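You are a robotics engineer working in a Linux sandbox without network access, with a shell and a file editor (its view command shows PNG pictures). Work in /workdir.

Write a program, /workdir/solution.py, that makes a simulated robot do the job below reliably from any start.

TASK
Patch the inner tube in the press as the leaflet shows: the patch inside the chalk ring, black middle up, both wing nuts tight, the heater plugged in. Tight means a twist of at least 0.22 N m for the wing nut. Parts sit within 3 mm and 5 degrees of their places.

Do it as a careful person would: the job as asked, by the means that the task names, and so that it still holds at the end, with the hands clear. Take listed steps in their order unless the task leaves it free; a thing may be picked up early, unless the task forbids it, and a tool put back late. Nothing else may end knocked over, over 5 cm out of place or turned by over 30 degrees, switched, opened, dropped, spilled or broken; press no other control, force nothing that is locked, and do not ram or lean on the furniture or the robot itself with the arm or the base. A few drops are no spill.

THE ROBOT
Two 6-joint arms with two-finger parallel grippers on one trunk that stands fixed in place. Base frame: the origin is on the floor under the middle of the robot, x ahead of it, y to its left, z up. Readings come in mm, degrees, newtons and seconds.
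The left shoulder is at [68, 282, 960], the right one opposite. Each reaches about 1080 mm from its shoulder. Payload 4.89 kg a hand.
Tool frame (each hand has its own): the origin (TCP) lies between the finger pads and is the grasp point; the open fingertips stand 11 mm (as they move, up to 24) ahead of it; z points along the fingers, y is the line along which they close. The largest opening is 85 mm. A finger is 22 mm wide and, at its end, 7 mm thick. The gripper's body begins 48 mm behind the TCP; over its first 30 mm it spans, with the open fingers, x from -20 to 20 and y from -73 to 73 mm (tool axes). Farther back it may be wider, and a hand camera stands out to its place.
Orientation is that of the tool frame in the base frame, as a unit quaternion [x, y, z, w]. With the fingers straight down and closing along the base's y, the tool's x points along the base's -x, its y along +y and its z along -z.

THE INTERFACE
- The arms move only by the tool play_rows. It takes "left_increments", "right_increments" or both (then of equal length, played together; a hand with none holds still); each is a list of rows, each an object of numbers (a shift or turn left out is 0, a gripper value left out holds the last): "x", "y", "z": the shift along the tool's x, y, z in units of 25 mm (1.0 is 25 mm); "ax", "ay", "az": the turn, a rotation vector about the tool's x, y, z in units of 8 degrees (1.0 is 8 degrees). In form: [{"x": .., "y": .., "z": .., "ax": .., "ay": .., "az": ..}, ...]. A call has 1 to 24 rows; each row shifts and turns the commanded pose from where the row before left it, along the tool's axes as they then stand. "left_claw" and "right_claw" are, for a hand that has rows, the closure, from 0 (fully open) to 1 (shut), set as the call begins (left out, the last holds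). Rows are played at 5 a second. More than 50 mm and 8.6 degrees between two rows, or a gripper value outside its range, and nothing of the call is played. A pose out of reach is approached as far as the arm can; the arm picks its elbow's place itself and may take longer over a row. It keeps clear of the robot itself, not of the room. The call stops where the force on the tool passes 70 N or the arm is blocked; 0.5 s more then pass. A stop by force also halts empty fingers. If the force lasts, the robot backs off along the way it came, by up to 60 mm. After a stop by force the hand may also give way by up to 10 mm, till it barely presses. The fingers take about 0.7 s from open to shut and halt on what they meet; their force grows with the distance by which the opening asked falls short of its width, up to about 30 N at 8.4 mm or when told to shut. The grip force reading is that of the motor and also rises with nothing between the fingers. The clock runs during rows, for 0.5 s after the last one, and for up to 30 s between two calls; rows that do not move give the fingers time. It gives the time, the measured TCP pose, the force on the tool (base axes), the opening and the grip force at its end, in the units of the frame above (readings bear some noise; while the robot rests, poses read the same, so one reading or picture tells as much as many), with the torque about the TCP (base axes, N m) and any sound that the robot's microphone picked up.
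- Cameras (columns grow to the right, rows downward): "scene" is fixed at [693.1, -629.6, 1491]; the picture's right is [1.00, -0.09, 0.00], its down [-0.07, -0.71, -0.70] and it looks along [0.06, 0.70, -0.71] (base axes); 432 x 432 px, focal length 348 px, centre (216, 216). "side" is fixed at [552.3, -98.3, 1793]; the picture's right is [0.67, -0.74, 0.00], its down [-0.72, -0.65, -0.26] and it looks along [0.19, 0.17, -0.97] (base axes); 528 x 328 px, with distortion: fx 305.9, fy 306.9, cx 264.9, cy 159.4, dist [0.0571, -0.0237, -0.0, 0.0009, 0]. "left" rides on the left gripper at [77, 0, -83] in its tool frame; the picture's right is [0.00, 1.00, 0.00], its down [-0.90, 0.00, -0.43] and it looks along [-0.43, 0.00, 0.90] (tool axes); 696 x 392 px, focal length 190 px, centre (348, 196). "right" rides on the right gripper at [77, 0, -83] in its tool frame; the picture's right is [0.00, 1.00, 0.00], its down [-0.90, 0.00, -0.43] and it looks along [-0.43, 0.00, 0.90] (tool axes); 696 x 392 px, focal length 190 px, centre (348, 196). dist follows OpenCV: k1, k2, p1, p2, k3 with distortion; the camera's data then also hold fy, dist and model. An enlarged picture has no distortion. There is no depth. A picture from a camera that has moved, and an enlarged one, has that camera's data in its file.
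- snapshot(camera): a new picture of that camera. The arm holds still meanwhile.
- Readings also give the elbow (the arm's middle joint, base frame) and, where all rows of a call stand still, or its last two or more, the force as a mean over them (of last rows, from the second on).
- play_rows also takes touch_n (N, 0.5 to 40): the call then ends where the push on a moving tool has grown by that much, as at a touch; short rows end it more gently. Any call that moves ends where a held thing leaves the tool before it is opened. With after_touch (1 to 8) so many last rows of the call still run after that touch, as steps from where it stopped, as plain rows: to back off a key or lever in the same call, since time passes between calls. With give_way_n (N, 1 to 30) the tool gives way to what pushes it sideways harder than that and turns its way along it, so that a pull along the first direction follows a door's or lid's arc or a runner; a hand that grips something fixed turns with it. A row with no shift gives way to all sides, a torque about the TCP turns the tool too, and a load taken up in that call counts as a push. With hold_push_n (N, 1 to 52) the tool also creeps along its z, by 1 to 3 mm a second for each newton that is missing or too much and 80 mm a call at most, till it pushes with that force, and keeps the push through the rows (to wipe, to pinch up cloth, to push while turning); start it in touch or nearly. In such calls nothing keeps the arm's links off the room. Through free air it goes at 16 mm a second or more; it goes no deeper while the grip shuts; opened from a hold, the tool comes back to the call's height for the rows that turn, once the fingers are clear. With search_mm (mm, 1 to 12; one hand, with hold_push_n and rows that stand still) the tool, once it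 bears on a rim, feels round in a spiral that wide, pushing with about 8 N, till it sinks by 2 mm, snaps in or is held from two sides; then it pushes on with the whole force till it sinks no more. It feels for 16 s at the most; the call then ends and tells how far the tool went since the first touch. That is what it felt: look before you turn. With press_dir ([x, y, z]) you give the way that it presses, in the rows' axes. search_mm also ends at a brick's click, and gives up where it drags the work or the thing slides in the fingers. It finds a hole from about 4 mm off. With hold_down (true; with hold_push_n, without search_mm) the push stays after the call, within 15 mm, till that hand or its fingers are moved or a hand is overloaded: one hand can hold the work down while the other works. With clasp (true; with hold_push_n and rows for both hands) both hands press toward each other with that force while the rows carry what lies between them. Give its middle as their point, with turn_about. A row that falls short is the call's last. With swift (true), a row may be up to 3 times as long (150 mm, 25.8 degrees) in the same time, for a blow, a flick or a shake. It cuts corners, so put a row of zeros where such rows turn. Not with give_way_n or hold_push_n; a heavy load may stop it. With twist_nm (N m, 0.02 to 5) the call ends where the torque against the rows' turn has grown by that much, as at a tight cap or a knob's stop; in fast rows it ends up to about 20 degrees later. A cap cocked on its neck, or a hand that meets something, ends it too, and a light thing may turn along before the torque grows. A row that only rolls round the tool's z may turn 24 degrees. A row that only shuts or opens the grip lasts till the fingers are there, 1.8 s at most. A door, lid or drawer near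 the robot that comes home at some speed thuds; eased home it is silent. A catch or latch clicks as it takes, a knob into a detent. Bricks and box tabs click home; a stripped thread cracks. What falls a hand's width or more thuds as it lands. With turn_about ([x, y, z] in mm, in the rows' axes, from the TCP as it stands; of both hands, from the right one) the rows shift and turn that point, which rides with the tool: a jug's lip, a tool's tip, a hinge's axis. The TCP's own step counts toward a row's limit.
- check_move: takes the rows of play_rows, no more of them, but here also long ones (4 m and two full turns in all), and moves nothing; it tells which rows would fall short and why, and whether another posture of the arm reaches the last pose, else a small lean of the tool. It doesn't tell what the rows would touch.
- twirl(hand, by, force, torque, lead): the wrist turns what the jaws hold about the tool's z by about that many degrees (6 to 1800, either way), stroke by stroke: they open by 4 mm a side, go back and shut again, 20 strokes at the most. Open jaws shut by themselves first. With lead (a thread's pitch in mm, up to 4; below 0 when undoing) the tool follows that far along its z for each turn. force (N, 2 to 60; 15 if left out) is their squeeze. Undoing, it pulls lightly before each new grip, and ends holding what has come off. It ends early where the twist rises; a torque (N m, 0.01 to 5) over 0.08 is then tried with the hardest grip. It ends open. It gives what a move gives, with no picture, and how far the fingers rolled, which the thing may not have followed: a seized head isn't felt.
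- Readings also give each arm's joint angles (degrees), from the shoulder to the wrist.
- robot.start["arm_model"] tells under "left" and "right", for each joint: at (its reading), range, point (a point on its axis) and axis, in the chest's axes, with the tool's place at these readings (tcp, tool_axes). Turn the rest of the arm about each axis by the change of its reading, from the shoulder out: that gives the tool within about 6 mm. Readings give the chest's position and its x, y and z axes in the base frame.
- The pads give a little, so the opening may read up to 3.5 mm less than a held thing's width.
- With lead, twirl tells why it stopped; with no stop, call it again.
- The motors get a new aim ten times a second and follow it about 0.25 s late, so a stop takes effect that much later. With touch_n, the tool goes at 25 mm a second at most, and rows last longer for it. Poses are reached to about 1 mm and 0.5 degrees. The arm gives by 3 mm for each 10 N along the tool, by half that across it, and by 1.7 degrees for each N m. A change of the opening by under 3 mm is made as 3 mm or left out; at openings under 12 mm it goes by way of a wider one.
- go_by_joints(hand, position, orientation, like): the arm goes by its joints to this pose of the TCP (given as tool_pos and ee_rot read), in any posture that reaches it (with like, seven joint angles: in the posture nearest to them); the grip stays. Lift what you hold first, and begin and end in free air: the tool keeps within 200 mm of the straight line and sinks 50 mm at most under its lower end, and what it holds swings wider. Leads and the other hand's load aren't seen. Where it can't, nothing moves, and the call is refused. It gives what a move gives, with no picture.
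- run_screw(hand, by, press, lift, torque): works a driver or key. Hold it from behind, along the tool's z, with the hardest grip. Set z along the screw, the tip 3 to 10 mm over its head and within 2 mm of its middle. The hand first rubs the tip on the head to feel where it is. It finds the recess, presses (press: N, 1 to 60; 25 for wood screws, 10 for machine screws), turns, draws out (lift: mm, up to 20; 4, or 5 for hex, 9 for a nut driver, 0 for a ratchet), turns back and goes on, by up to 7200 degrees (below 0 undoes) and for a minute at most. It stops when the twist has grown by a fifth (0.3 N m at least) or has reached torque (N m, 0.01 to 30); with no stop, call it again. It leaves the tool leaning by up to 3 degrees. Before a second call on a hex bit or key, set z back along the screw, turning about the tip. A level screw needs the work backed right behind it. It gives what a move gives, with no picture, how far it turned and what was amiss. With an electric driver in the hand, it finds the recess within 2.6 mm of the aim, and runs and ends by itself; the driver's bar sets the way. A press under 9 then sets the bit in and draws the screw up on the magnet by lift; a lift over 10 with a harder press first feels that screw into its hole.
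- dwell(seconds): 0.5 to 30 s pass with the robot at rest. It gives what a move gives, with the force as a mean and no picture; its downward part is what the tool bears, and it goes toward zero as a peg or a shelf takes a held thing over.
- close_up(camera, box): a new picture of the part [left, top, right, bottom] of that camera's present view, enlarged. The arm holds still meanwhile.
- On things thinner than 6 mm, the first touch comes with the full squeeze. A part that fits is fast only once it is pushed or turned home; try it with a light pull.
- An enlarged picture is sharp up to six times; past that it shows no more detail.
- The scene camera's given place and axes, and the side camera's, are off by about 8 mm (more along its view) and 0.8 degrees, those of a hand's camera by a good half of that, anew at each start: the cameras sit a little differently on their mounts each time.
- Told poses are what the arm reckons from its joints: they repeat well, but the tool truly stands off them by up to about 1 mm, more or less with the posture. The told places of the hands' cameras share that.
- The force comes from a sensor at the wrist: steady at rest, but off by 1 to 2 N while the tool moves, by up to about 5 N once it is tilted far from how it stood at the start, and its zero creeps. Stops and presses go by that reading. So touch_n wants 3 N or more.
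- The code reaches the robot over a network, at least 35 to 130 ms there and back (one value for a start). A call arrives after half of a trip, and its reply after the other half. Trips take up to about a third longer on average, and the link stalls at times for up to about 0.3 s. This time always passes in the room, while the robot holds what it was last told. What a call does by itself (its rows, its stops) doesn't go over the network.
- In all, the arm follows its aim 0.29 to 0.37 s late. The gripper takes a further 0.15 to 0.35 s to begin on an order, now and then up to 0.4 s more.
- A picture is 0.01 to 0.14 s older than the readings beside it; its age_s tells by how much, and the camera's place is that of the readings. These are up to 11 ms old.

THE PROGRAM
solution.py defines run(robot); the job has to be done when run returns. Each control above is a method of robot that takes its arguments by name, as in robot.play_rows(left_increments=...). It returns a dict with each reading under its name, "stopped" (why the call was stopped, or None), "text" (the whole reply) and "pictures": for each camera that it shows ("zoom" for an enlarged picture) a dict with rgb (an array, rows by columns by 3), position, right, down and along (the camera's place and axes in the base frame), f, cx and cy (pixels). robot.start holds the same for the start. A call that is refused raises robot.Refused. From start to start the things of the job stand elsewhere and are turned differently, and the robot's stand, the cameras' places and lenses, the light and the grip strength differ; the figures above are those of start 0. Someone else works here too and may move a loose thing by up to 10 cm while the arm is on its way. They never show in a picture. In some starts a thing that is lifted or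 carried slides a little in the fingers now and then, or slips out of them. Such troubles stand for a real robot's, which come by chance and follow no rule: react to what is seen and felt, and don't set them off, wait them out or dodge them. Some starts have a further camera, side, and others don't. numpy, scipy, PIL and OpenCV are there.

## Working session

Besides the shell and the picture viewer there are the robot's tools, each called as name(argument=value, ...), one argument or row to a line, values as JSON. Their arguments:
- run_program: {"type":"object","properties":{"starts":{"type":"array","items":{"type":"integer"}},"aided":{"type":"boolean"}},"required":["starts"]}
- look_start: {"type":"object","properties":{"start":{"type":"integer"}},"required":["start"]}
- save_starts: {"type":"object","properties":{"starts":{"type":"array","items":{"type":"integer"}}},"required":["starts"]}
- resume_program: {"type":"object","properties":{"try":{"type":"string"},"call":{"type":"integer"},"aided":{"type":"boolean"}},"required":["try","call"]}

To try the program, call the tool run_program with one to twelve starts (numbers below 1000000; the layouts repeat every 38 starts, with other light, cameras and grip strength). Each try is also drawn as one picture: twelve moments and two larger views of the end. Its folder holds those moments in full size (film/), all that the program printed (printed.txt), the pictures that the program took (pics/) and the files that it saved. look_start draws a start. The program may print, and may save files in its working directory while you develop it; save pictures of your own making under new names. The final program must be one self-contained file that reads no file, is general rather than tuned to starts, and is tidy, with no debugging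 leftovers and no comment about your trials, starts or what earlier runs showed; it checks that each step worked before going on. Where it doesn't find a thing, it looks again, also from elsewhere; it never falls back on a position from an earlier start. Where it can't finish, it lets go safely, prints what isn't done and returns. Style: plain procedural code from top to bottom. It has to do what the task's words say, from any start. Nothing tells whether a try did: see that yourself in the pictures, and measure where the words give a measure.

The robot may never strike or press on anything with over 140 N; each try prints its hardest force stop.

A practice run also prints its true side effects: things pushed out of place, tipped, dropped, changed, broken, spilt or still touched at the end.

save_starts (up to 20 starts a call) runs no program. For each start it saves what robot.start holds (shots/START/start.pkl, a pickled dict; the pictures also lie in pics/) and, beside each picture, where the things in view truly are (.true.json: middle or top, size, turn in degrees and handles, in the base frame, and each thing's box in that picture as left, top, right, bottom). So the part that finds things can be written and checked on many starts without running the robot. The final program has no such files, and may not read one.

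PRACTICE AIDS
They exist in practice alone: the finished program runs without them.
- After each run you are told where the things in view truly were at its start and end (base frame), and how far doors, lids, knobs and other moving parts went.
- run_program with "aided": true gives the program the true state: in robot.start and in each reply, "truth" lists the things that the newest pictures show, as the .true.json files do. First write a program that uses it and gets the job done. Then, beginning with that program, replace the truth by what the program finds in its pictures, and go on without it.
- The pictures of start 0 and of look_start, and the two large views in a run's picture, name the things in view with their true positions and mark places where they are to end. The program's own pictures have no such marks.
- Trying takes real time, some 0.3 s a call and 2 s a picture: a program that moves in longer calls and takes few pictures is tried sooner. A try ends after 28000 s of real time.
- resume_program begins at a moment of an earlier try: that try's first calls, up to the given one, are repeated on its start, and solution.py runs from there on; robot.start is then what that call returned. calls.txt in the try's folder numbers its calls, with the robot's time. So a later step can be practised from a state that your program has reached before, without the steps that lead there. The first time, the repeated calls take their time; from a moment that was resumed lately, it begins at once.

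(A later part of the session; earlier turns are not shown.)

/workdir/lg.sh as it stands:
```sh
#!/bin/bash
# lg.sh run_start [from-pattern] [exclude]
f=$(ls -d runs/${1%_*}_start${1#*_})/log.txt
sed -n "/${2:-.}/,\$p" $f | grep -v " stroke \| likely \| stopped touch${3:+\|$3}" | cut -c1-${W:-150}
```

run_program(
  starts=[0,1,3,10,16,17,18,20],
  aided=true,
)

```text
start 0: the program ran to its end; ended at 730 s after 433 calls; force stops 0; side effects: none; picture: runs/034_start0/film.png
truly, at the start (base frame, mm): rubber patch middle [625.0, 129.0, 761.0], turned -68.0 degrees; round mould plate middle [695.0, 226.0, 744.0], turned -110.0 degrees; heater block middle [655.0, 346.0, 762.0], turned -139.0 degrees; clamp bar middle [672.0, -249.0, 745.0], turned 61.0 degrees; wing nut middle [634.0, -76.0, 750.0], turned -149.0 degrees; wing nut middle [637.0, 67.0, 750.0], turned 177.0 degrees; heater plug middle [939.0, -129.0, 749.0], turned 91.0 degrees; patch rest middle [625.0, 129.0, 750.0], turned -68.0 degrees; blue lead middle [679.0, 511.0, 743.0]; blue plug middle [776.0, 488.0, 746.0], turned -90.0 degrees; blue plug middle [776.0, 534.0, 746.0], turned -90.0 degrees; orange lead middle [679.0, 609.0, 743.0]; orange plug middle [776.0, 586.0, 746.0], turned -90.0 degrees
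truly, at the end (base frame, mm): rubber patch middle [791.0, -15.0, 781.0], turned -99.0 degrees; round mould plate middle [791.0, -15.0, 787.0], turned -153.0 degrees; heater block middle [790.0, -15.0, 813.0], turned -91.0 degrees; clamp bar middle [790.0, -15.0, 822.0], turned 90.0 degrees; wing nut middle [844.0, -15.0, 837.0], turned 158.0 degrees; wing nut middle [736.0, -15.0, 837.0], turned 163.0 degrees; heater plug middle [790.0, -15.0, 848.0], turned 0.0 degrees; blue lead middle [679.0, 511.0, 743.0]; orange lead middle [679.0, 609.0, 743.0]; blue plug middle [776.0, 488.0, 746.0], turned -90.0 degrees

start 1: the program ran to its end; ended at 844 s after 516 calls; force stops 0; side effects: none; picture: runs/034_start1/film.png
truly, at the start (base frame, mm): rubber patch middle [604.0, 108.0, 761.0], turned -78.0 degrees; round mould plate middle [761.0, 135.0, 744.0], turned 122.0 degrees; heater block middle [722.0, 274.0, 762.0], turned -88.0 degrees; clamp bar middle [676.0, -339.0, 745.0], turned 102.0 degrees; wing nut middle [602.0, -29.0, 750.0], turned 21.0 degrees; wing nut middle [647.0, -210.0, 750.0], turned -19.0 degrees; heater plug middle [859.0, -194.0, 749.0], turned 95.0 degrees; blue lead middle [629.0, 461.0, 743.0]; blue plug middle [726.0, 438.0, 746.0], turned -90.0 degrees; blue plug middle [726.0, 484.0, 746.0], turned -90.0 degrees; patch rest middle [604.0, 108.0, 750.0], turned -78.0 degrees; orange lead middle [629.0, 559.0, 743.0]; orange plug middle [726.0, 536.0, 746.0], turned -90.0 degrees
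truly, at the end (base frame, mm): rubber patch middle [741.0, -65.0, 781.0], turned -108.0 degrees; round mould plate middle [740.0, -65.0, 787.0], turned 144.0 degrees; heater block middle [741.0, -65.0, 813.0], turned -90.0 degrees; clamp bar middle [741.0, -65.0, 822.0], turned 90.0 degrees; wing nut middle [794.0, -65.0, 837.0], turned -26.0 degrees; wing nut middle [686.0, -65.0, 837.0], turned -14.0 degrees; heater plug middle [741.0, -65.0, 848.0], turned 0.0 degrees; blue lead middle [629.0, 461.0, 743.0]; orange lead middle [629.0, 559.0, 743.0]; blue plug middle [726.0, 438.0, 746.0], turned -90.0 degrees; blue plug middle [726.0, 484.0, 746.0], turned -90.0 degrees; orange plug middle [726.0, 536.0, 746.0], turned -90.0 degrees; orange plug middle [726.0, 582.0, 746.0], turned -90.0 degrees

start 3: the program ran to its end; ended at 656 s after 371 calls; force stops 0; side effects: none; picture: runs/034_start3/film.png
truly, at the start (base frame, mm): rubber patch middle [722.0, 3.0, 761.0], turned -110.0 degrees; round mould plate middle [855.0, 58.0, 744.0], turned -97.0 degrees; heater block middle [796.0, 197.0, 762.0], turned 88.0 degrees; clamp bar middle [813.0, -342.0, 745.0], turned -108.0 degrees; wing nut middle [685.0, -134.0, 750.0], turned 133.0 degrees; wing nut middle [747.0, -84.0, 750.0], turned 46.0 degrees; heater plug middle [938.0, -246.0, 749.0], turned 84.0 degrees; blue lead middle [729.0, 411.0, 743.0]; patch rest middle [722.0, 3.0, 750.0], turned -110.0 degrees; blue plug middle [826.0, 388.0, 746.0], turned -90.0 degrees; blue plug middle [826.0, 434.0, 746.0], turned -90.0 degrees; orange lead middle [729.0, 509.0, 743.0]
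truly, at the end (base frame, mm): rubber patch middle [842.0, -116.0, 781.0], turned -138.0 degrees; round mould plate middle [842.0, -115.0, 787.0], turned -64.0 degrees; heater block middle [840.0, -115.0, 813.0], turned 90.0 degrees; clamp bar middle [841.0, -116.0, 822.0], turned -91.0 degrees; wing nut middle [894.0, -115.0, 837.0], turned -95.0 degrees; wing nut middle [747.0, -84.0, 750.0], turned 46.0 degrees; heater plug middle [938.0, -246.0, 749.0], turned 84.0 degrees; blue lead middle [729.0, 411.0, 743.0]; orange lead middle [729.0, 509.0, 743.0]
Stopped because the nut could not be picked up. Not done: wing nuts, plug

start 10: the program ran to its end; ended at 775 s after 457 calls; force stops 0; side effects: none; picture: runs/034_start10/film.png
truly, at the start (base frame, mm): rubber patch middle [675.0, 52.0, 761.0], turned -99.0 degrees; round mould plate middle [696.0, 260.0, 744.0], turned 14.0 degrees; heater block middle [696.0, 367.0, 762.0], turned 68.0 degrees; clamp bar middle [779.0, -171.0, 745.0], turned 51.0 degrees; wing nut middle [745.0, 171.0, 750.0], turned -79.0 degrees; wing nut middle [761.0, -66.0, 750.0], turned -168.0 degrees; heater plug middle [967.0, -79.0, 749.0], turned 88.0 degrees; patch rest middle [675.0, 52.0, 750.0], turned -99.0 degrees; blue lead middle [729.0, 561.0, 743.0]
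truly, at the end (base frame, mm): rubber patch middle [841.0, 35.0, 781.0], turned -125.0 degrees; round mould plate middle [841.0, 35.0, 787.0], turned 18.0 degrees; heater block middle [841.0, 35.0, 813.0], turned 89.0 degrees; clamp bar middle [840.0, 35.0, 822.0], turned 90.0 degrees; wing nut middle [894.0, 35.0, 837.0], turned -8.0 degrees; wing nut middle [786.0, 35.0, 837.0], turned 153.0 degrees; heater plug middle [841.0, 35.0, 848.0], turned 0.0 degrees; blue lead middle [729.0, 561.0, 743.0]

start 16: the program ran to its end; ended at 998 s after 570 calls; force stops 0; side effects: none; picture: runs/034_start16/film.png
truly, at the start (base frame, mm): rubber patch middle [584.0, 5.0, 761.0], turned -85.0 degrees; round mould plate middle [749.0, -279.0, 744.0], turned -30.0 degrees; heater block middle [630.0, 168.0, 762.0], turned -179.0 degrees; clamp bar middle [747.0, -410.0, 745.0], turned 138.0 degrees; wing nut middle [613.0, -118.0, 750.0], turned -83.0 degrees; wing nut middle [612.0, -357.0, 750.0], turned 147.0 degrees; heater plug middle [836.0, -266.0, 749.0], turned 92.0 degrees; patch rest middle [584.0, 5.0, 750.0], turned -85.0 degrees; heater lead middle [924.0, -256.0, 744.0]
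truly, at the end (base frame, mm): rubber patch middle [741.0, -115.0, 781.0], turned -113.0 degrees; round mould plate middle [740.0, -116.0, 787.0], turned -59.0 degrees; heater block middle [740.0, -116.0, 813.0], turned 90.0 degrees; clamp bar middle [741.0, -115.0, 822.0], turned 90.0 degrees; wing nut middle [686.0, -115.0, 837.0], turned 154.0 degrees; wing nut middle [794.0, -115.0, 837.0], turned -178.0 degrees; heater plug middle [836.0, -266.0, 749.0], turned 92.0 degrees; blue lead middle [629.0, 411.0, 743.0]; orange lead middle [629.0, 509.0, 743.0]; blue plug middle [726.0, 434.0, 746.0], turned -90.0 degrees; orange plug middle [726.0, 486.0, 746.0], turned -90.0 degrees; blue plug middle [726.0, 388.0, 746.0], turned -90.0 degrees; orange plug middle [726.0, 532.0, 746.0], turned -90.0 degrees; purple plug middle [726.0, 584.0, 746.0], turned -90.0 degrees
Stopped because the plug could not be picked up. Not done: plug

start 17: the program ran to its end; ended at 394 s after 224 calls; force stops 0; side effects: none; picture: runs/034_start17/film.png
truly, at the start (base frame, mm): rubber patch middle [666.0, 31.0, 761.0], turned -100.0 degrees; round mould plate middle [695.0, 260.0, 744.0], turned 18.0 degrees; heater block middle [816.0, 305.0, 762.0], turned -81.0 degrees; clamp bar middle [977.0, -344.0, 745.0], turned 72.0 degrees; wing nut middle [811.0, -357.0, 750.0], turned -45.0 degrees; wing nut middle [675.0, -197.0, 750.0], turned -76.0 degrees; heater plug middle [961.0, -153.0, 749.0], turned 83.0 degrees; patch rest middle [666.0, 31.0, 750.0], turned -100.0 degrees
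truly, at the end (base frame, mm): rubber patch middle [840.0, -15.0, 781.0], turned -128.0 degrees; round mould plate middle [840.0, -15.0, 787.0], turned 23.0 degrees; heater block middle [841.0, -15.0, 813.0], turned -90.0 degrees; clamp bar middle [840.0, -14.0, 822.0], turned 90.0 degrees; wing nut middle [811.0, -357.0, 750.0], turned -45.0 degrees; wing nut middle [756.0, -255.0, 750.0], turned -78.0 degrees; heater plug middle [961.0, -153.0, 749.0], turned 83.0 degrees; blue lead middle [729.0, 511.0, 743.0]; orange lead middle [729.0, 609.0, 743.0]
Stopped because a wing nut does not go onto its stud. Not done: wing nuts, plug

start 18: the program ran to its end; ended at 982 s after 548 calls; force stops 0; side effects: none; picture: runs/034_start18/film.png
truly, at the start (base frame, mm): rubber patch middle [785.0, -13.0, 761.0], turned -111.0 degrees; round mould plate middle [911.0, 73.0, 744.0], turned 43.0 degrees; heater block middle [808.0, 182.0, 762.0], turned -93.0 degrees; clamp bar middle [952.0, -469.0, 745.0], turned -101.0 degrees; wing nut middle [748.0, -307.0, 750.0], turned 177.0 degrees; wing nut middle [745.0, -181.0, 750.0], turned -97.0 degrees; heater plug middle [1005.0, -309.0, 749.0], turned 87.0 degrees
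truly, at the end (base frame, mm): rubber patch middle [891.0, -165.0, 781.0], turned -128.0 degrees; round mould plate middle [890.0, -165.0, 787.0], turned 16.0 degrees; heater block middle [890.0, -165.0, 813.0], turned -90.0 degrees; clamp bar middle [890.0, -165.0, 822.0], turned -90.0 degrees; wing nut middle [944.0, -165.0, 837.0], turned 162.0 degrees; wing nut middle [836.0, -165.0, 837.0], turned 155.0 degrees; heater plug middle [1005.0, -309.0, 749.0], turned 87.0 degrees
Stopped because the plug could not be picked up. Not done: plug

start 20: the program ran to its end; ended at 771 s after 477 calls; force stops 0; side effects: none; picture: runs/034_start20/film.png
truly, at the start (base frame, mm): rubber patch middle [587.0, 115.0, 761.0], turned -58.0 degrees; round mould plate middle [684.0, 71.0, 744.0], turned 0.0 degrees; heater block middle [660.0, 243.0, 762.0], turned -126.0 degrees; clamp bar middle [605.0, -115.0, 745.0], turned -27.0 degrees; wing nut middle [853.0, -267.0, 748.0], turned 32.0 degrees; wing nut middle [574.0, -319.0, 750.0], turned 70.0 degrees; heater plug middle [858.0, -195.0, 749.0], turned 87.0 degrees; patch rest middle [587.0, 115.0, 750.0], turned -58.0 degrees; blue lead middle [629.0, 461.0, 743.0]; blue plug middle [726.0, 438.0, 746.0], turned -90.0 degrees; blue plug middle [726.0, 484.0, 746.0], turned -90.0 degrees
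truly, at the end (base frame, mm): rubber patch middle [740.0, -65.0, 781.0], turned -100.0 degrees; round mould plate middle [741.0, -65.0, 787.0], turned 3.0 degrees; heater block middle [741.0, -65.0, 813.0], turned -90.0 degrees; clamp bar middle [741.0, -64.0, 822.0], turned -90.0 degrees; wing nut middle [686.0, -65.0, 837.0], turned 162.0 degrees; wing nut middle [794.0, -65.0, 837.0], turned -22.0 degrees; heater plug middle [740.0, -65.0, 848.0], turned 0.0 degrees; blue lead middle [629.0, 461.0, 743.0]; orange lead middle [629.0, 559.0, 743.0]; blue plug middle [726.0, 438.0, 746.0], turned -90.0 degrees; blue plug middle [726.0, 484.0, 746.0], turned -90.0 degrees
```

```bash
cd /workdir && W=170 ./lg.sh 034_16 "STEP plug" | head -24; echo; W=170 ./lg.sh 034_18 "STEP plug" | head -16; echo; W=170 ./lg.sh 034_3 "STEP wing" | head -40
```

```text
755 #441 STEP plug
760 #443 inspect right ((0.79 plug [835.5 -268.1 739.7] 92.18) (0.49 plug [830.4 -263.0 739.7] -176.42))
760 #443 grasp plug ((1.67 180 25.00) (1.72 180 32.00))
766 #445 hover plug 0.87 [835.4 -267.4 739.7] [-0.11 0.64 0.00] -0.07
774 #450 reached [-0.34 0.03 5.1] [0.00 0.00 -0.00] [-0.60 3.1 -2.10]
774 #450 gripped plug 24.80 [0.10] [-0.34 0.03 5.1] [-0.60 3.1 -2.10]
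782 #454 inspect right ((0.76 plug [835.4 -268.0 739.7] 92.32) (0.50 plug [830.6 -273.1 739.7] -178.85))
782 #454 grasp plug ((5.67 180 32.00) (5.68 180 25.00))
788 #456 hover plug 0.87 [835.4 -267.8 739.7] [-0.03 0.15 0.00] -0.22
798 #463 reached [0.80 0.35 5.1] [0.00 0.00 -0.00] [0.00 3.2 -1.00]
798 #463 gripped plug 31.50 [0.00] [0.80 0.35 5.1] [0.00 3.2 -1.00]
807 #467 inspect right ((0.76 plug [835.5 -268.1 739.7] 92.12) (0.50 plug [830.7 -273.3 739.7] -178.76))
807 #467 grasp plug ((9.81 180 25.00) (9.91 180 32.00))
812 #469 hover plug 0.87 [835.2 -267.8 739.7] [-0.26 0.32 0.00] -0.06
822 #476 reached [0.17 0.12 4.9] [0.00 0.00 -0.00] [-0.20 2.80 -1.90]
822 #476 gripped plug 25.60 [0.10] [0.17 0.12 4.9] [-0.20 2.80 -1.90]
831 #480 inspect right ((0.80 plug [835.4 -267.8 739.7] 92.10) (0.50 plug [830.7 -273.0 739.7] -178.67))
831 #480 grasp plug ((13.89 180 25.00) (14.51 180 32.00))
837 #482 hover plug 0.87 [835.3 -267.7 739.7] [-0.12 0.17 0.00] -0.05
846 #489 reached [0.70 -0.11 4.3] [0.00 0.00 -0.00] [0.20 3.4 -1.20]
846 #489 gripped plug 24.80 [0.10] [0.70 -0.11 4.3] [0.20 3.4 -1.20]
855 #493 inspect right ((0.80 plug [835.4 -267.8 739.7] 92.16) (0.50 plug [830.7 -273.0 739.7] -178.42))
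855 #493 grasp plug ((17.78 180 25.00) (18.30 180 32.00))
861 #495 hover plug 0.87 [835.4 -267.9 739.7] [-0.02 -0.02 0.00] -0.04

770 #442 STEP plug
776 #444 inspect right ((0.10 plug [841.2 -204.0 739.7] 130.00) (0.10 plug [841.2 -204.0 739.7] -140.00))
779 #446 inspect right ((0.76 plug [1004.7 -309.2 739.7] 87.60) (0.47 plug [999.8 -303.9 739.7] 177.60))
779 #446 grasp plug ((23.75 180 32.00) (24.04 180 25.00))
785 #448 hover plug 0.41 [1005.0 -307.8 739.7] [0.28 1.38 -0.00] -0.27
788 #450 reached [-15.2 -1.34 32.0] [0.00 0.00 -0.00] [1.60 0.10 0.50]
788 #450 gripped plug 32.00 [0.00] [-15.2 -1.34 32.0] [1.60 0.10 0.50]
796 #454 inspect right ((0.76 plug [1004.9 -309.5 739.7] 87.52) (0.66 plug [1004.9 -309.5 739.7] 87.56))
796 #454 grasp plug ((27.49 180 32.00) (27.99 180 25.00))
803 #456 hover plug 0.46 [1004.8 -309.3 739.7] [-0.11 0.19 0.00] -0.66
808 #461 reached [-13.8 -1.40 31.9] [0.00 0.00 -0.00] [2.00 0.10 0.50]
808 #461 gripped plug 32.40 [0.00] [-13.8 -1.40 31.9] [2.00 0.10 0.50]
819 #465 inspect right ((0.76 plug [1004.9 -309.5 739.7] 87.61) (0.46 plug [1000.0 -304.4 739.7] 179.18))
819 #465 grasp plug ((31.76 180 32.00) (32.01 180 25.00))
825 #467 hover plug 0.43 [1004.7 -309.5 739.7] [-0.22 0.03 0.00] -0.33
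831 #472 reached [-17.4 -1.30 39.5] [0.00 0.00 -0.00] [1.70 0.10 0.70]

342 #197 STEP wing nuts
347 #199 inspect right ((0.72 nut [685.7 -134.8 740.4] 133.64) (0.66 nut [747.5 -83.8 740.4] 46.83))
347 #199 grasp nut ((0.90 180 31.00) (1.06 193 31.00) (1.10 0 31.00))
351 #201 hover nut 0.90 [685.4 -135.4 740.4] [-0.22 -0.53 0.00] 0.11
359 #206 reached [-1.04 -0.64 0.28] [-0.00 0.00 0.00] [-1.20 0.00 0.40]
360 #207 gripped nut 16.70 [36.2] [-1.04 -0.64 0.28] [-1.30 0.00 0.70]
365 #210 held nut 0.87 16.70 [-0.58 -0.21 0.04] [0.05 -0.65 -0.47]
367 #212   truth nut [-0.75 1.46 -0.54] yaw 180.00 tilt 1
370 #214 lowered nut [-0.18 -0.61 -0.45] -3.14 [0.00 0.90 0.70]
382 #221 pull 0.00 [-3.0 -1.90 -4.3]
469 #254   stack  patch(2,0,1) t0 plate(2,0,7) t0 block(1,0,33) t0 bar(0,0,42) t0 nut(54,0,57) t0
474 #256 inspect right ((0.68 nut [747.8 -85.0 740.4] 45.61) (0.30 nut [753.2 -72.6 740.4] 35.33))
474 #256 grasp nut ((12.12 -26 31.00) (12.21 -26 24.00) (12.97 -13 31.00))
478 #258 hover nut 0.85 [747.4 -84.6 740.4] [-0.43 0.40 0.00] 1.31
486 #265 reached [0.21 0.14 38.5] [-0.00 0.00 0.00] [-1.00 0.20 1.70]
486 #265 gripped nut 30.90 [0.00] [0.21 0.14 38.5] [-1.00 0.20 1.70]
493 #269 inspect right ((0.70 nut [747.8 -84.7 740.4] 45.60) (0.30 fallen nut [712.3 18.7 740.4] -63.22))
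493 #269 grasp nut ((12.83 -13 31.00) (13.02 -13 24.00) (13.32 167 31.00))
497 #271 hover nut 0.87 [747.4 -84.7 740.4] [-0.42 0.03 0.00] 0.76
503 #276 reached [-0.26 -0.62 44.5] [-0.00 0.00 0.00] [-0.80 0.50 0.40]
503 #276 gripped nut 31.30 [0.10] [-0.26 -0.62 44.5] [-0.80 0.50 0.40]
510 #280 inspect right ((0.72 nut [747.9 -85.0 740.4] 46.09) (0.30 fallen nut [744.7 -82.5 740.4] 170.47))
510 #280 grasp nut ((13.77 0 24.00) (13.83 0 31.00) (14.17 180 24.00))
514 #282 hover nut 0.94 [747.6 -84.3 740.4] [-0.29 0.60 0.00] 0.55
519 #286 reached [0.20 0.35 43.9] [-0.00 0.00 0.00] [-2.10 0.40 2.20]
519 #286 gripped nut 23.50 [0.10] [0.20 0.35 43.9] [-2.10 0.40 2.20]
526 #290 inspect right ((0.72 nut [748.1 -84.4 740.4] 46.40) (0.28 nut [754.6 -70.7 740.4] 36.98))
526 #290 grasp nut ((14.48 13 24.00) (14.79 193 24.00) (14.90 13 31.00))
531 #292 hover nut 0.85 [747.4 -84.4 740.4] [-0.65 0.04 0.00] 0.54
539 #299 reached [0.10 -0.22 44.2] [-0.00 0.00 0.00] [-2.00 1.20 1.00]
539 #299 gripped nut 23.50 [0.10] [0.10 -0.22 44.2] [-2.00 1.20 1.00]
547 #303 inspect right ((0.69 nut [747.8 -84.7 740.4] 46.33) (0.28 nut [754.0 -70.9 740.4] 37.27))
547 #303 grasp nut ((15.40 26 24.00) (15.62 206 24.00) (15.67 26 31.00))
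552 #305 hover nut 0.82 [747.4 -84.3 740.4] [-0.41 0.45 0.00] -0.03
560 #312 reached [-1.10 -0.20 43.7] [-0.00 0.00 0.00] [-1.90 1.00 1.40]
560 #312 gripped nut 24.10 [0.10] [-1.10 -0.20 43.7] [-1.90 1.00 1.40]
568 #316 inspect right ((0.71 nut [747.9 -84.6 740.4] 45.75) (0.27 fallen nut [743.7 -90.7 740.4] 121.38))
568 #316 grasp nut ((16.33 -26 31.00) (16.46 -26 24.00) (17.00 -13 31.00))
571 #318 hover nut 0.85 [747.5 -84.6 740.4] [-0.39 -0.04 0.00] 1.25
577 #322 reached [-0.32 -0.06 38.1] [-0.00 0.00 0.00] [-1.80 0.40 2.20]
```

```bash
cd /workdir && W=170 ./lg.sh 034_17 "STEP wing" | head -32; for s in 0 1 10 16 18 20; do echo == $s; grep -h "tighten\|pull" runs/034_start$s/log.txt | sed 's/\[[^]]*\]//' | cut -c1-190; done
```

```text
193 #126 STEP wing nuts
199 #128 inspect right ((0.70 nut [675.2 -196.8 740.7] 105.34) (0.26 fallen nut [671.1 -197.7 740.7] 17.70))
199 #128 grasp nut ((1.07 180 31.00) (1.12 0 31.00) (1.14 193 31.00))
203 #130 hover nut 0.94 [675.0 -197.7 740.7] [-0.16 -0.81 0.00] 0.05
210 #135 reached [-0.42 0.66 -0.50] [-0.00 -0.00 0.00] [0.10 0.10 -0.30]
211 #136 gripped nut 16.80 [32.8] [-0.32 0.66 -0.40] [0.20 -0.20 -0.10]
213 #137 stopped stopped in row 6 (right hand): the held thing left the tool; the commanded pose is now the [709.2 -157.8 822.9] [0.20 0.20 -0.40]
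218 #139 inspect right ((0.67 nut [684.8 -188.2 740.7] 90.33) (0.29 nut [692.2 -199.0 740.7] 103.11))
218 #139 grasp nut ((1.28 0 31.00) (1.34 180 31.00) (1.47 -13 31.00))
224 #141 hover nut 0.00 [684.8 -188.2 740.7] [0.00 0.00 0.00] 0.00
230 #143 inspect right ((0.64 nut [756.1 -255.4 740.7] 110.98) (0.31 fallen nut [753.4 -259.0 740.7] 19.81))
230 #143 grasp nut ((0.61 180 31.00) (0.74 0 31.00) (1.05 167 31.00))
234 #145 hover nut 0.94 [755.0 -256.7 740.7] [-1.12 -1.26 0.00] 0.71
241 #150 reached [-0.01 0.37 0.30] [-0.00 -0.00 0.00] [0.30 0.50 -0.20]
242 #151 gripped nut 16.80 [32.8] [0.09 0.37 0.20] [0.10 0.70 -0.20]
248 #154 held nut 0.89 16.80 [0.18 0.05 -0.44] [-0.27 -1.75 0.13]
264 #160 inspect right ((0.74 nut [755.4 -256.0 740.7] 111.12) (0.64 nut [812.4 -356.3 740.7] 136.64))
264 #160 grasp nut ((1.02 180 31.00) (1.14 0 31.00) (1.26 167 31.00))
268 #162 hover nut 0.94 [755.0 -256.4 740.7] [-0.41 -0.42 0.00] 0.50
275 #167 reached [0.59 0.31 0.40] [-0.00 -0.00 0.00] [-0.40 0.70 -0.10]
276 #168 gripped nut 16.80 [32.7] [0.59 0.31 0.80] [0.10 0.70 0.00]
281 #171 held nut 0.87 16.80 [-0.39 0.32 -0.51] [-0.32 -1.23 0.03]
297 #177 inspect right ((0.73 nut [755.6 -255.8 740.7] 103.89) (0.63 nut [812.2 -356.7 740.7] 136.09))
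297 #177 grasp nut ((0.96 180 31.00) (1.04 0 31.00) (1.07 193 31.00))
301 #179 hover nut 0.94 [755.3 -256.0 740.7] [-0.29 -0.18 0.00] 0.49
306 #181 reached [0.32 -0.37 -0.60] [-0.00 -0.00 0.00] [0.40 0.40 -0.20]
307 #182 gripped nut 16.80 [32.9] [0.32 -0.27 -0.50] [0.40 0.70 0.00]
313 #185 held nut 0.89 16.80 [-0.01 0.33 -0.18] [-0.08 -1.51 -6.1]
328 #191 inspect right ((0.72 nut [756.3 -255.9 740.7] 103.41) (0.63 nut [812.3 -356.2 740.7] 136.54))
328 #191 grasp nut ((1.14 180 31.00) (1.21 0 31.00) (1.35 -13 31.00))
333 #193 hover nut 0.94 [756.0 -256.2 740.7] [-0.29 -0.28 0.00] 0.17
340 #198 reached [-0.08 -0.22 0.40] [-0.00 -0.00 0.00] [0.00 0.70 -0.10]
== 0
237 #147 pull 0.00 
373 #216 pull 0.00 
479 #265 tighten -1 2099.81 25.00 0.02 16.80  (2 1 3 3 3)
501 #280 tighten 1 2100.17 45.00 0.03 16.80  (1 0 2 2 2 1 3 1 1)
526 #299 tighten -1 2124.81 45.00 0.02 16.80  (2 3 3 2 1 3 2 4 3)
567 #325 tighten 1 2145.17 63.00 0.01 16.80  (3 4 4 4 3 4 5 6 13 15 14 15 20 !40 25 !40 25 !46 32)
619 #360 tighten -1 2169.81 38.00 0.03 17.30  (11 12 16 26 27 26 27 30 31 28 !33 26 30 !37 29 !39 24 !38 26 !37 27 !34 30 !41 26 !45 31 !41 38)
639 #375 tighten 1 2208.17 17.00 0.02 16.80  (11 13 12 14 32)
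== 1
381 #231 pull 0.00 
503 #295 pull 0.00 
609 #354 tighten -1 2100.11 25.00 0.01 16.80  (2 3 2 1 3)
630 #369 tighten 1 2100.20 45.00 0.01 16.80  (4 2 1 2 2 2 2 0 2)
654 #388 tighten -1 2125.11 45.00 0.00 16.80  (3 2 2 2 2 2 4 0 1)
696 #416 tighten 1 2145.20 62.50 0.01 16.80  (4 3 2 3 3 1 2 9 16 13 12 13 15 !34 24 !37 24 !40 29 !43 32)
738 #445 tighten -1 2170.11 38.50 0.01 16.80  (13 12 7 11 14 24 24 30 30 !33 20 !36 29 !40 25 !37 29 !36 28 !37 26 !40 34)
760 #460 tighten 1 2207.70 20.00 0.02 16.80  (10 11 10 16 26 !36 31 !46 32)
== 10
243 #156 pull 0.00 
378 #225 pull 0.00 
473 #272 tighten -1 2100.20 20.00 0.01 16.80  (-2 0 1 1)
500 #288 tighten 1 2099.95 45.00 -0.01 16.80  (4 2 2 4 5 4 3 5 1)
531 #308 tighten -1 2120.20 45.00 -0.01 16.80  (4 2 1 2 1 2 1 1 0)
561 #328 tighten 1 2144.95 45.00 -0.02 16.80  (2 2 1 1 2 2 1 3 2)
595 #349 tighten -1 2165.20 51.00 0.00 16.80  (2 1 0 0 2 1 8 8 13 13 9)
615 #359 tighten 1 2189.95 5.00 -0.05 16.80  (32)
638 #371 tighten -1 2216.20 5.00 -0.02 17.20  (!46 33)
677 #395 tighten 1 2194.95 34.00 -0.03 16.80  (7 14 12 15 14 14 14 !34 24 !35 28 !40 24 !45 30 !42 34)
== 16
376 #223 pull 0.10 
505 #287 pull 0.10 
604 #334 tighten -1 2099.93 25.00 0.01 16.80  (2 4 4 4 2)
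625 #349 tighten 1 2100.01 45.00 0.03 16.80  (1 3 1 2 2 2 1 6 4)
678 #389 tighten -1 2124.93 86.50 0.01 16.80  (6 9 7 8 12 9 10 4 10 11 12 14 13 12 13 12 15 15 11 15 26 23 21 22 23 23 28 27 28 32)
716 #415 tighten 1 2145.01 52.00 0.02 16.80  (12 9 8 10 12 12 11 12 11 13 17 21 21 23 21 24 24 27 27 32)
752 #438 tighten -1 2211.43 24.50 0.01 16.80  (15 15 13 11 !33 18 !42 23 !39 27 !45 28 !48 32)
== 18
374 #212 pull 0.00 
504 #277 pull 0.00 
616 #337 tighten -1 2100.04 25.00 -0.01 16.80  (3 5 4 4 3)
638 #352 tighten 1 2100.21 45.00 0.00 16.80  (3 3 5 1 4 5 3 2 3)
660 #367 tighten -1 2125.04 45.00 -0.01 16.80  (5 6 3 4 4 4 4 4 5)
682 #382 tighten 1 2145.21 45.00 -0.01 16.80  (1 4 5 3 4 4 4 3 4)
716 #403 tighten -1 2170.04 42.00 0.00 16.80  (5 14 12 6 9 15 12 13 15 14 24 28 !54 32)
745 #423 tighten 1 2190.21 23.50 0.00 16.80  (3 11 12 11 21 !37 25 !44 28 !52 34)
768 #439 tighten -1 2212.04 20.00 0.00 16.80  (15 15 14 15 !33 24 !49 30 !49 36)
== 20
228 #151 pull 0.10 
404 #238 pull 0.00 
506 #288 tighten -1 2100.24 20.00 0.03 16.80  (2 2 3 2)
530 #307 tighten 1 2099.89 45.00 0.03 16.80  (1 -1 2 1 2 0 1 2 1)
551 #322 tighten -1 2120.24 45.00 0.03 16.80  (1 3 3 1 0 3 2 2 1)
575 #339 tighten 1 2144.89 47.00 0.04 16.80  (4 3 3 2 3 4 15 15 13 15 8)
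634 #381 tighten -1 2165.24 46.00 0.03 16.80  (7 12 12 11 12 14 28 28 28 30 28 !34 26 !35 27 !34 23 !38 21 !35 24 !43 26 !44 26 !35 31 !42 26 !37 33)
663 #401 tighten 1 2191.89 34.00 0.02 17.20  (4 14 12 13 13 15 10 18 !41 31 !49 31 !48 36)
686 #419 tighten -1 2211.24 18.50 0.01 16.80  (15 15 13 16 !35 24 !45 34)
```

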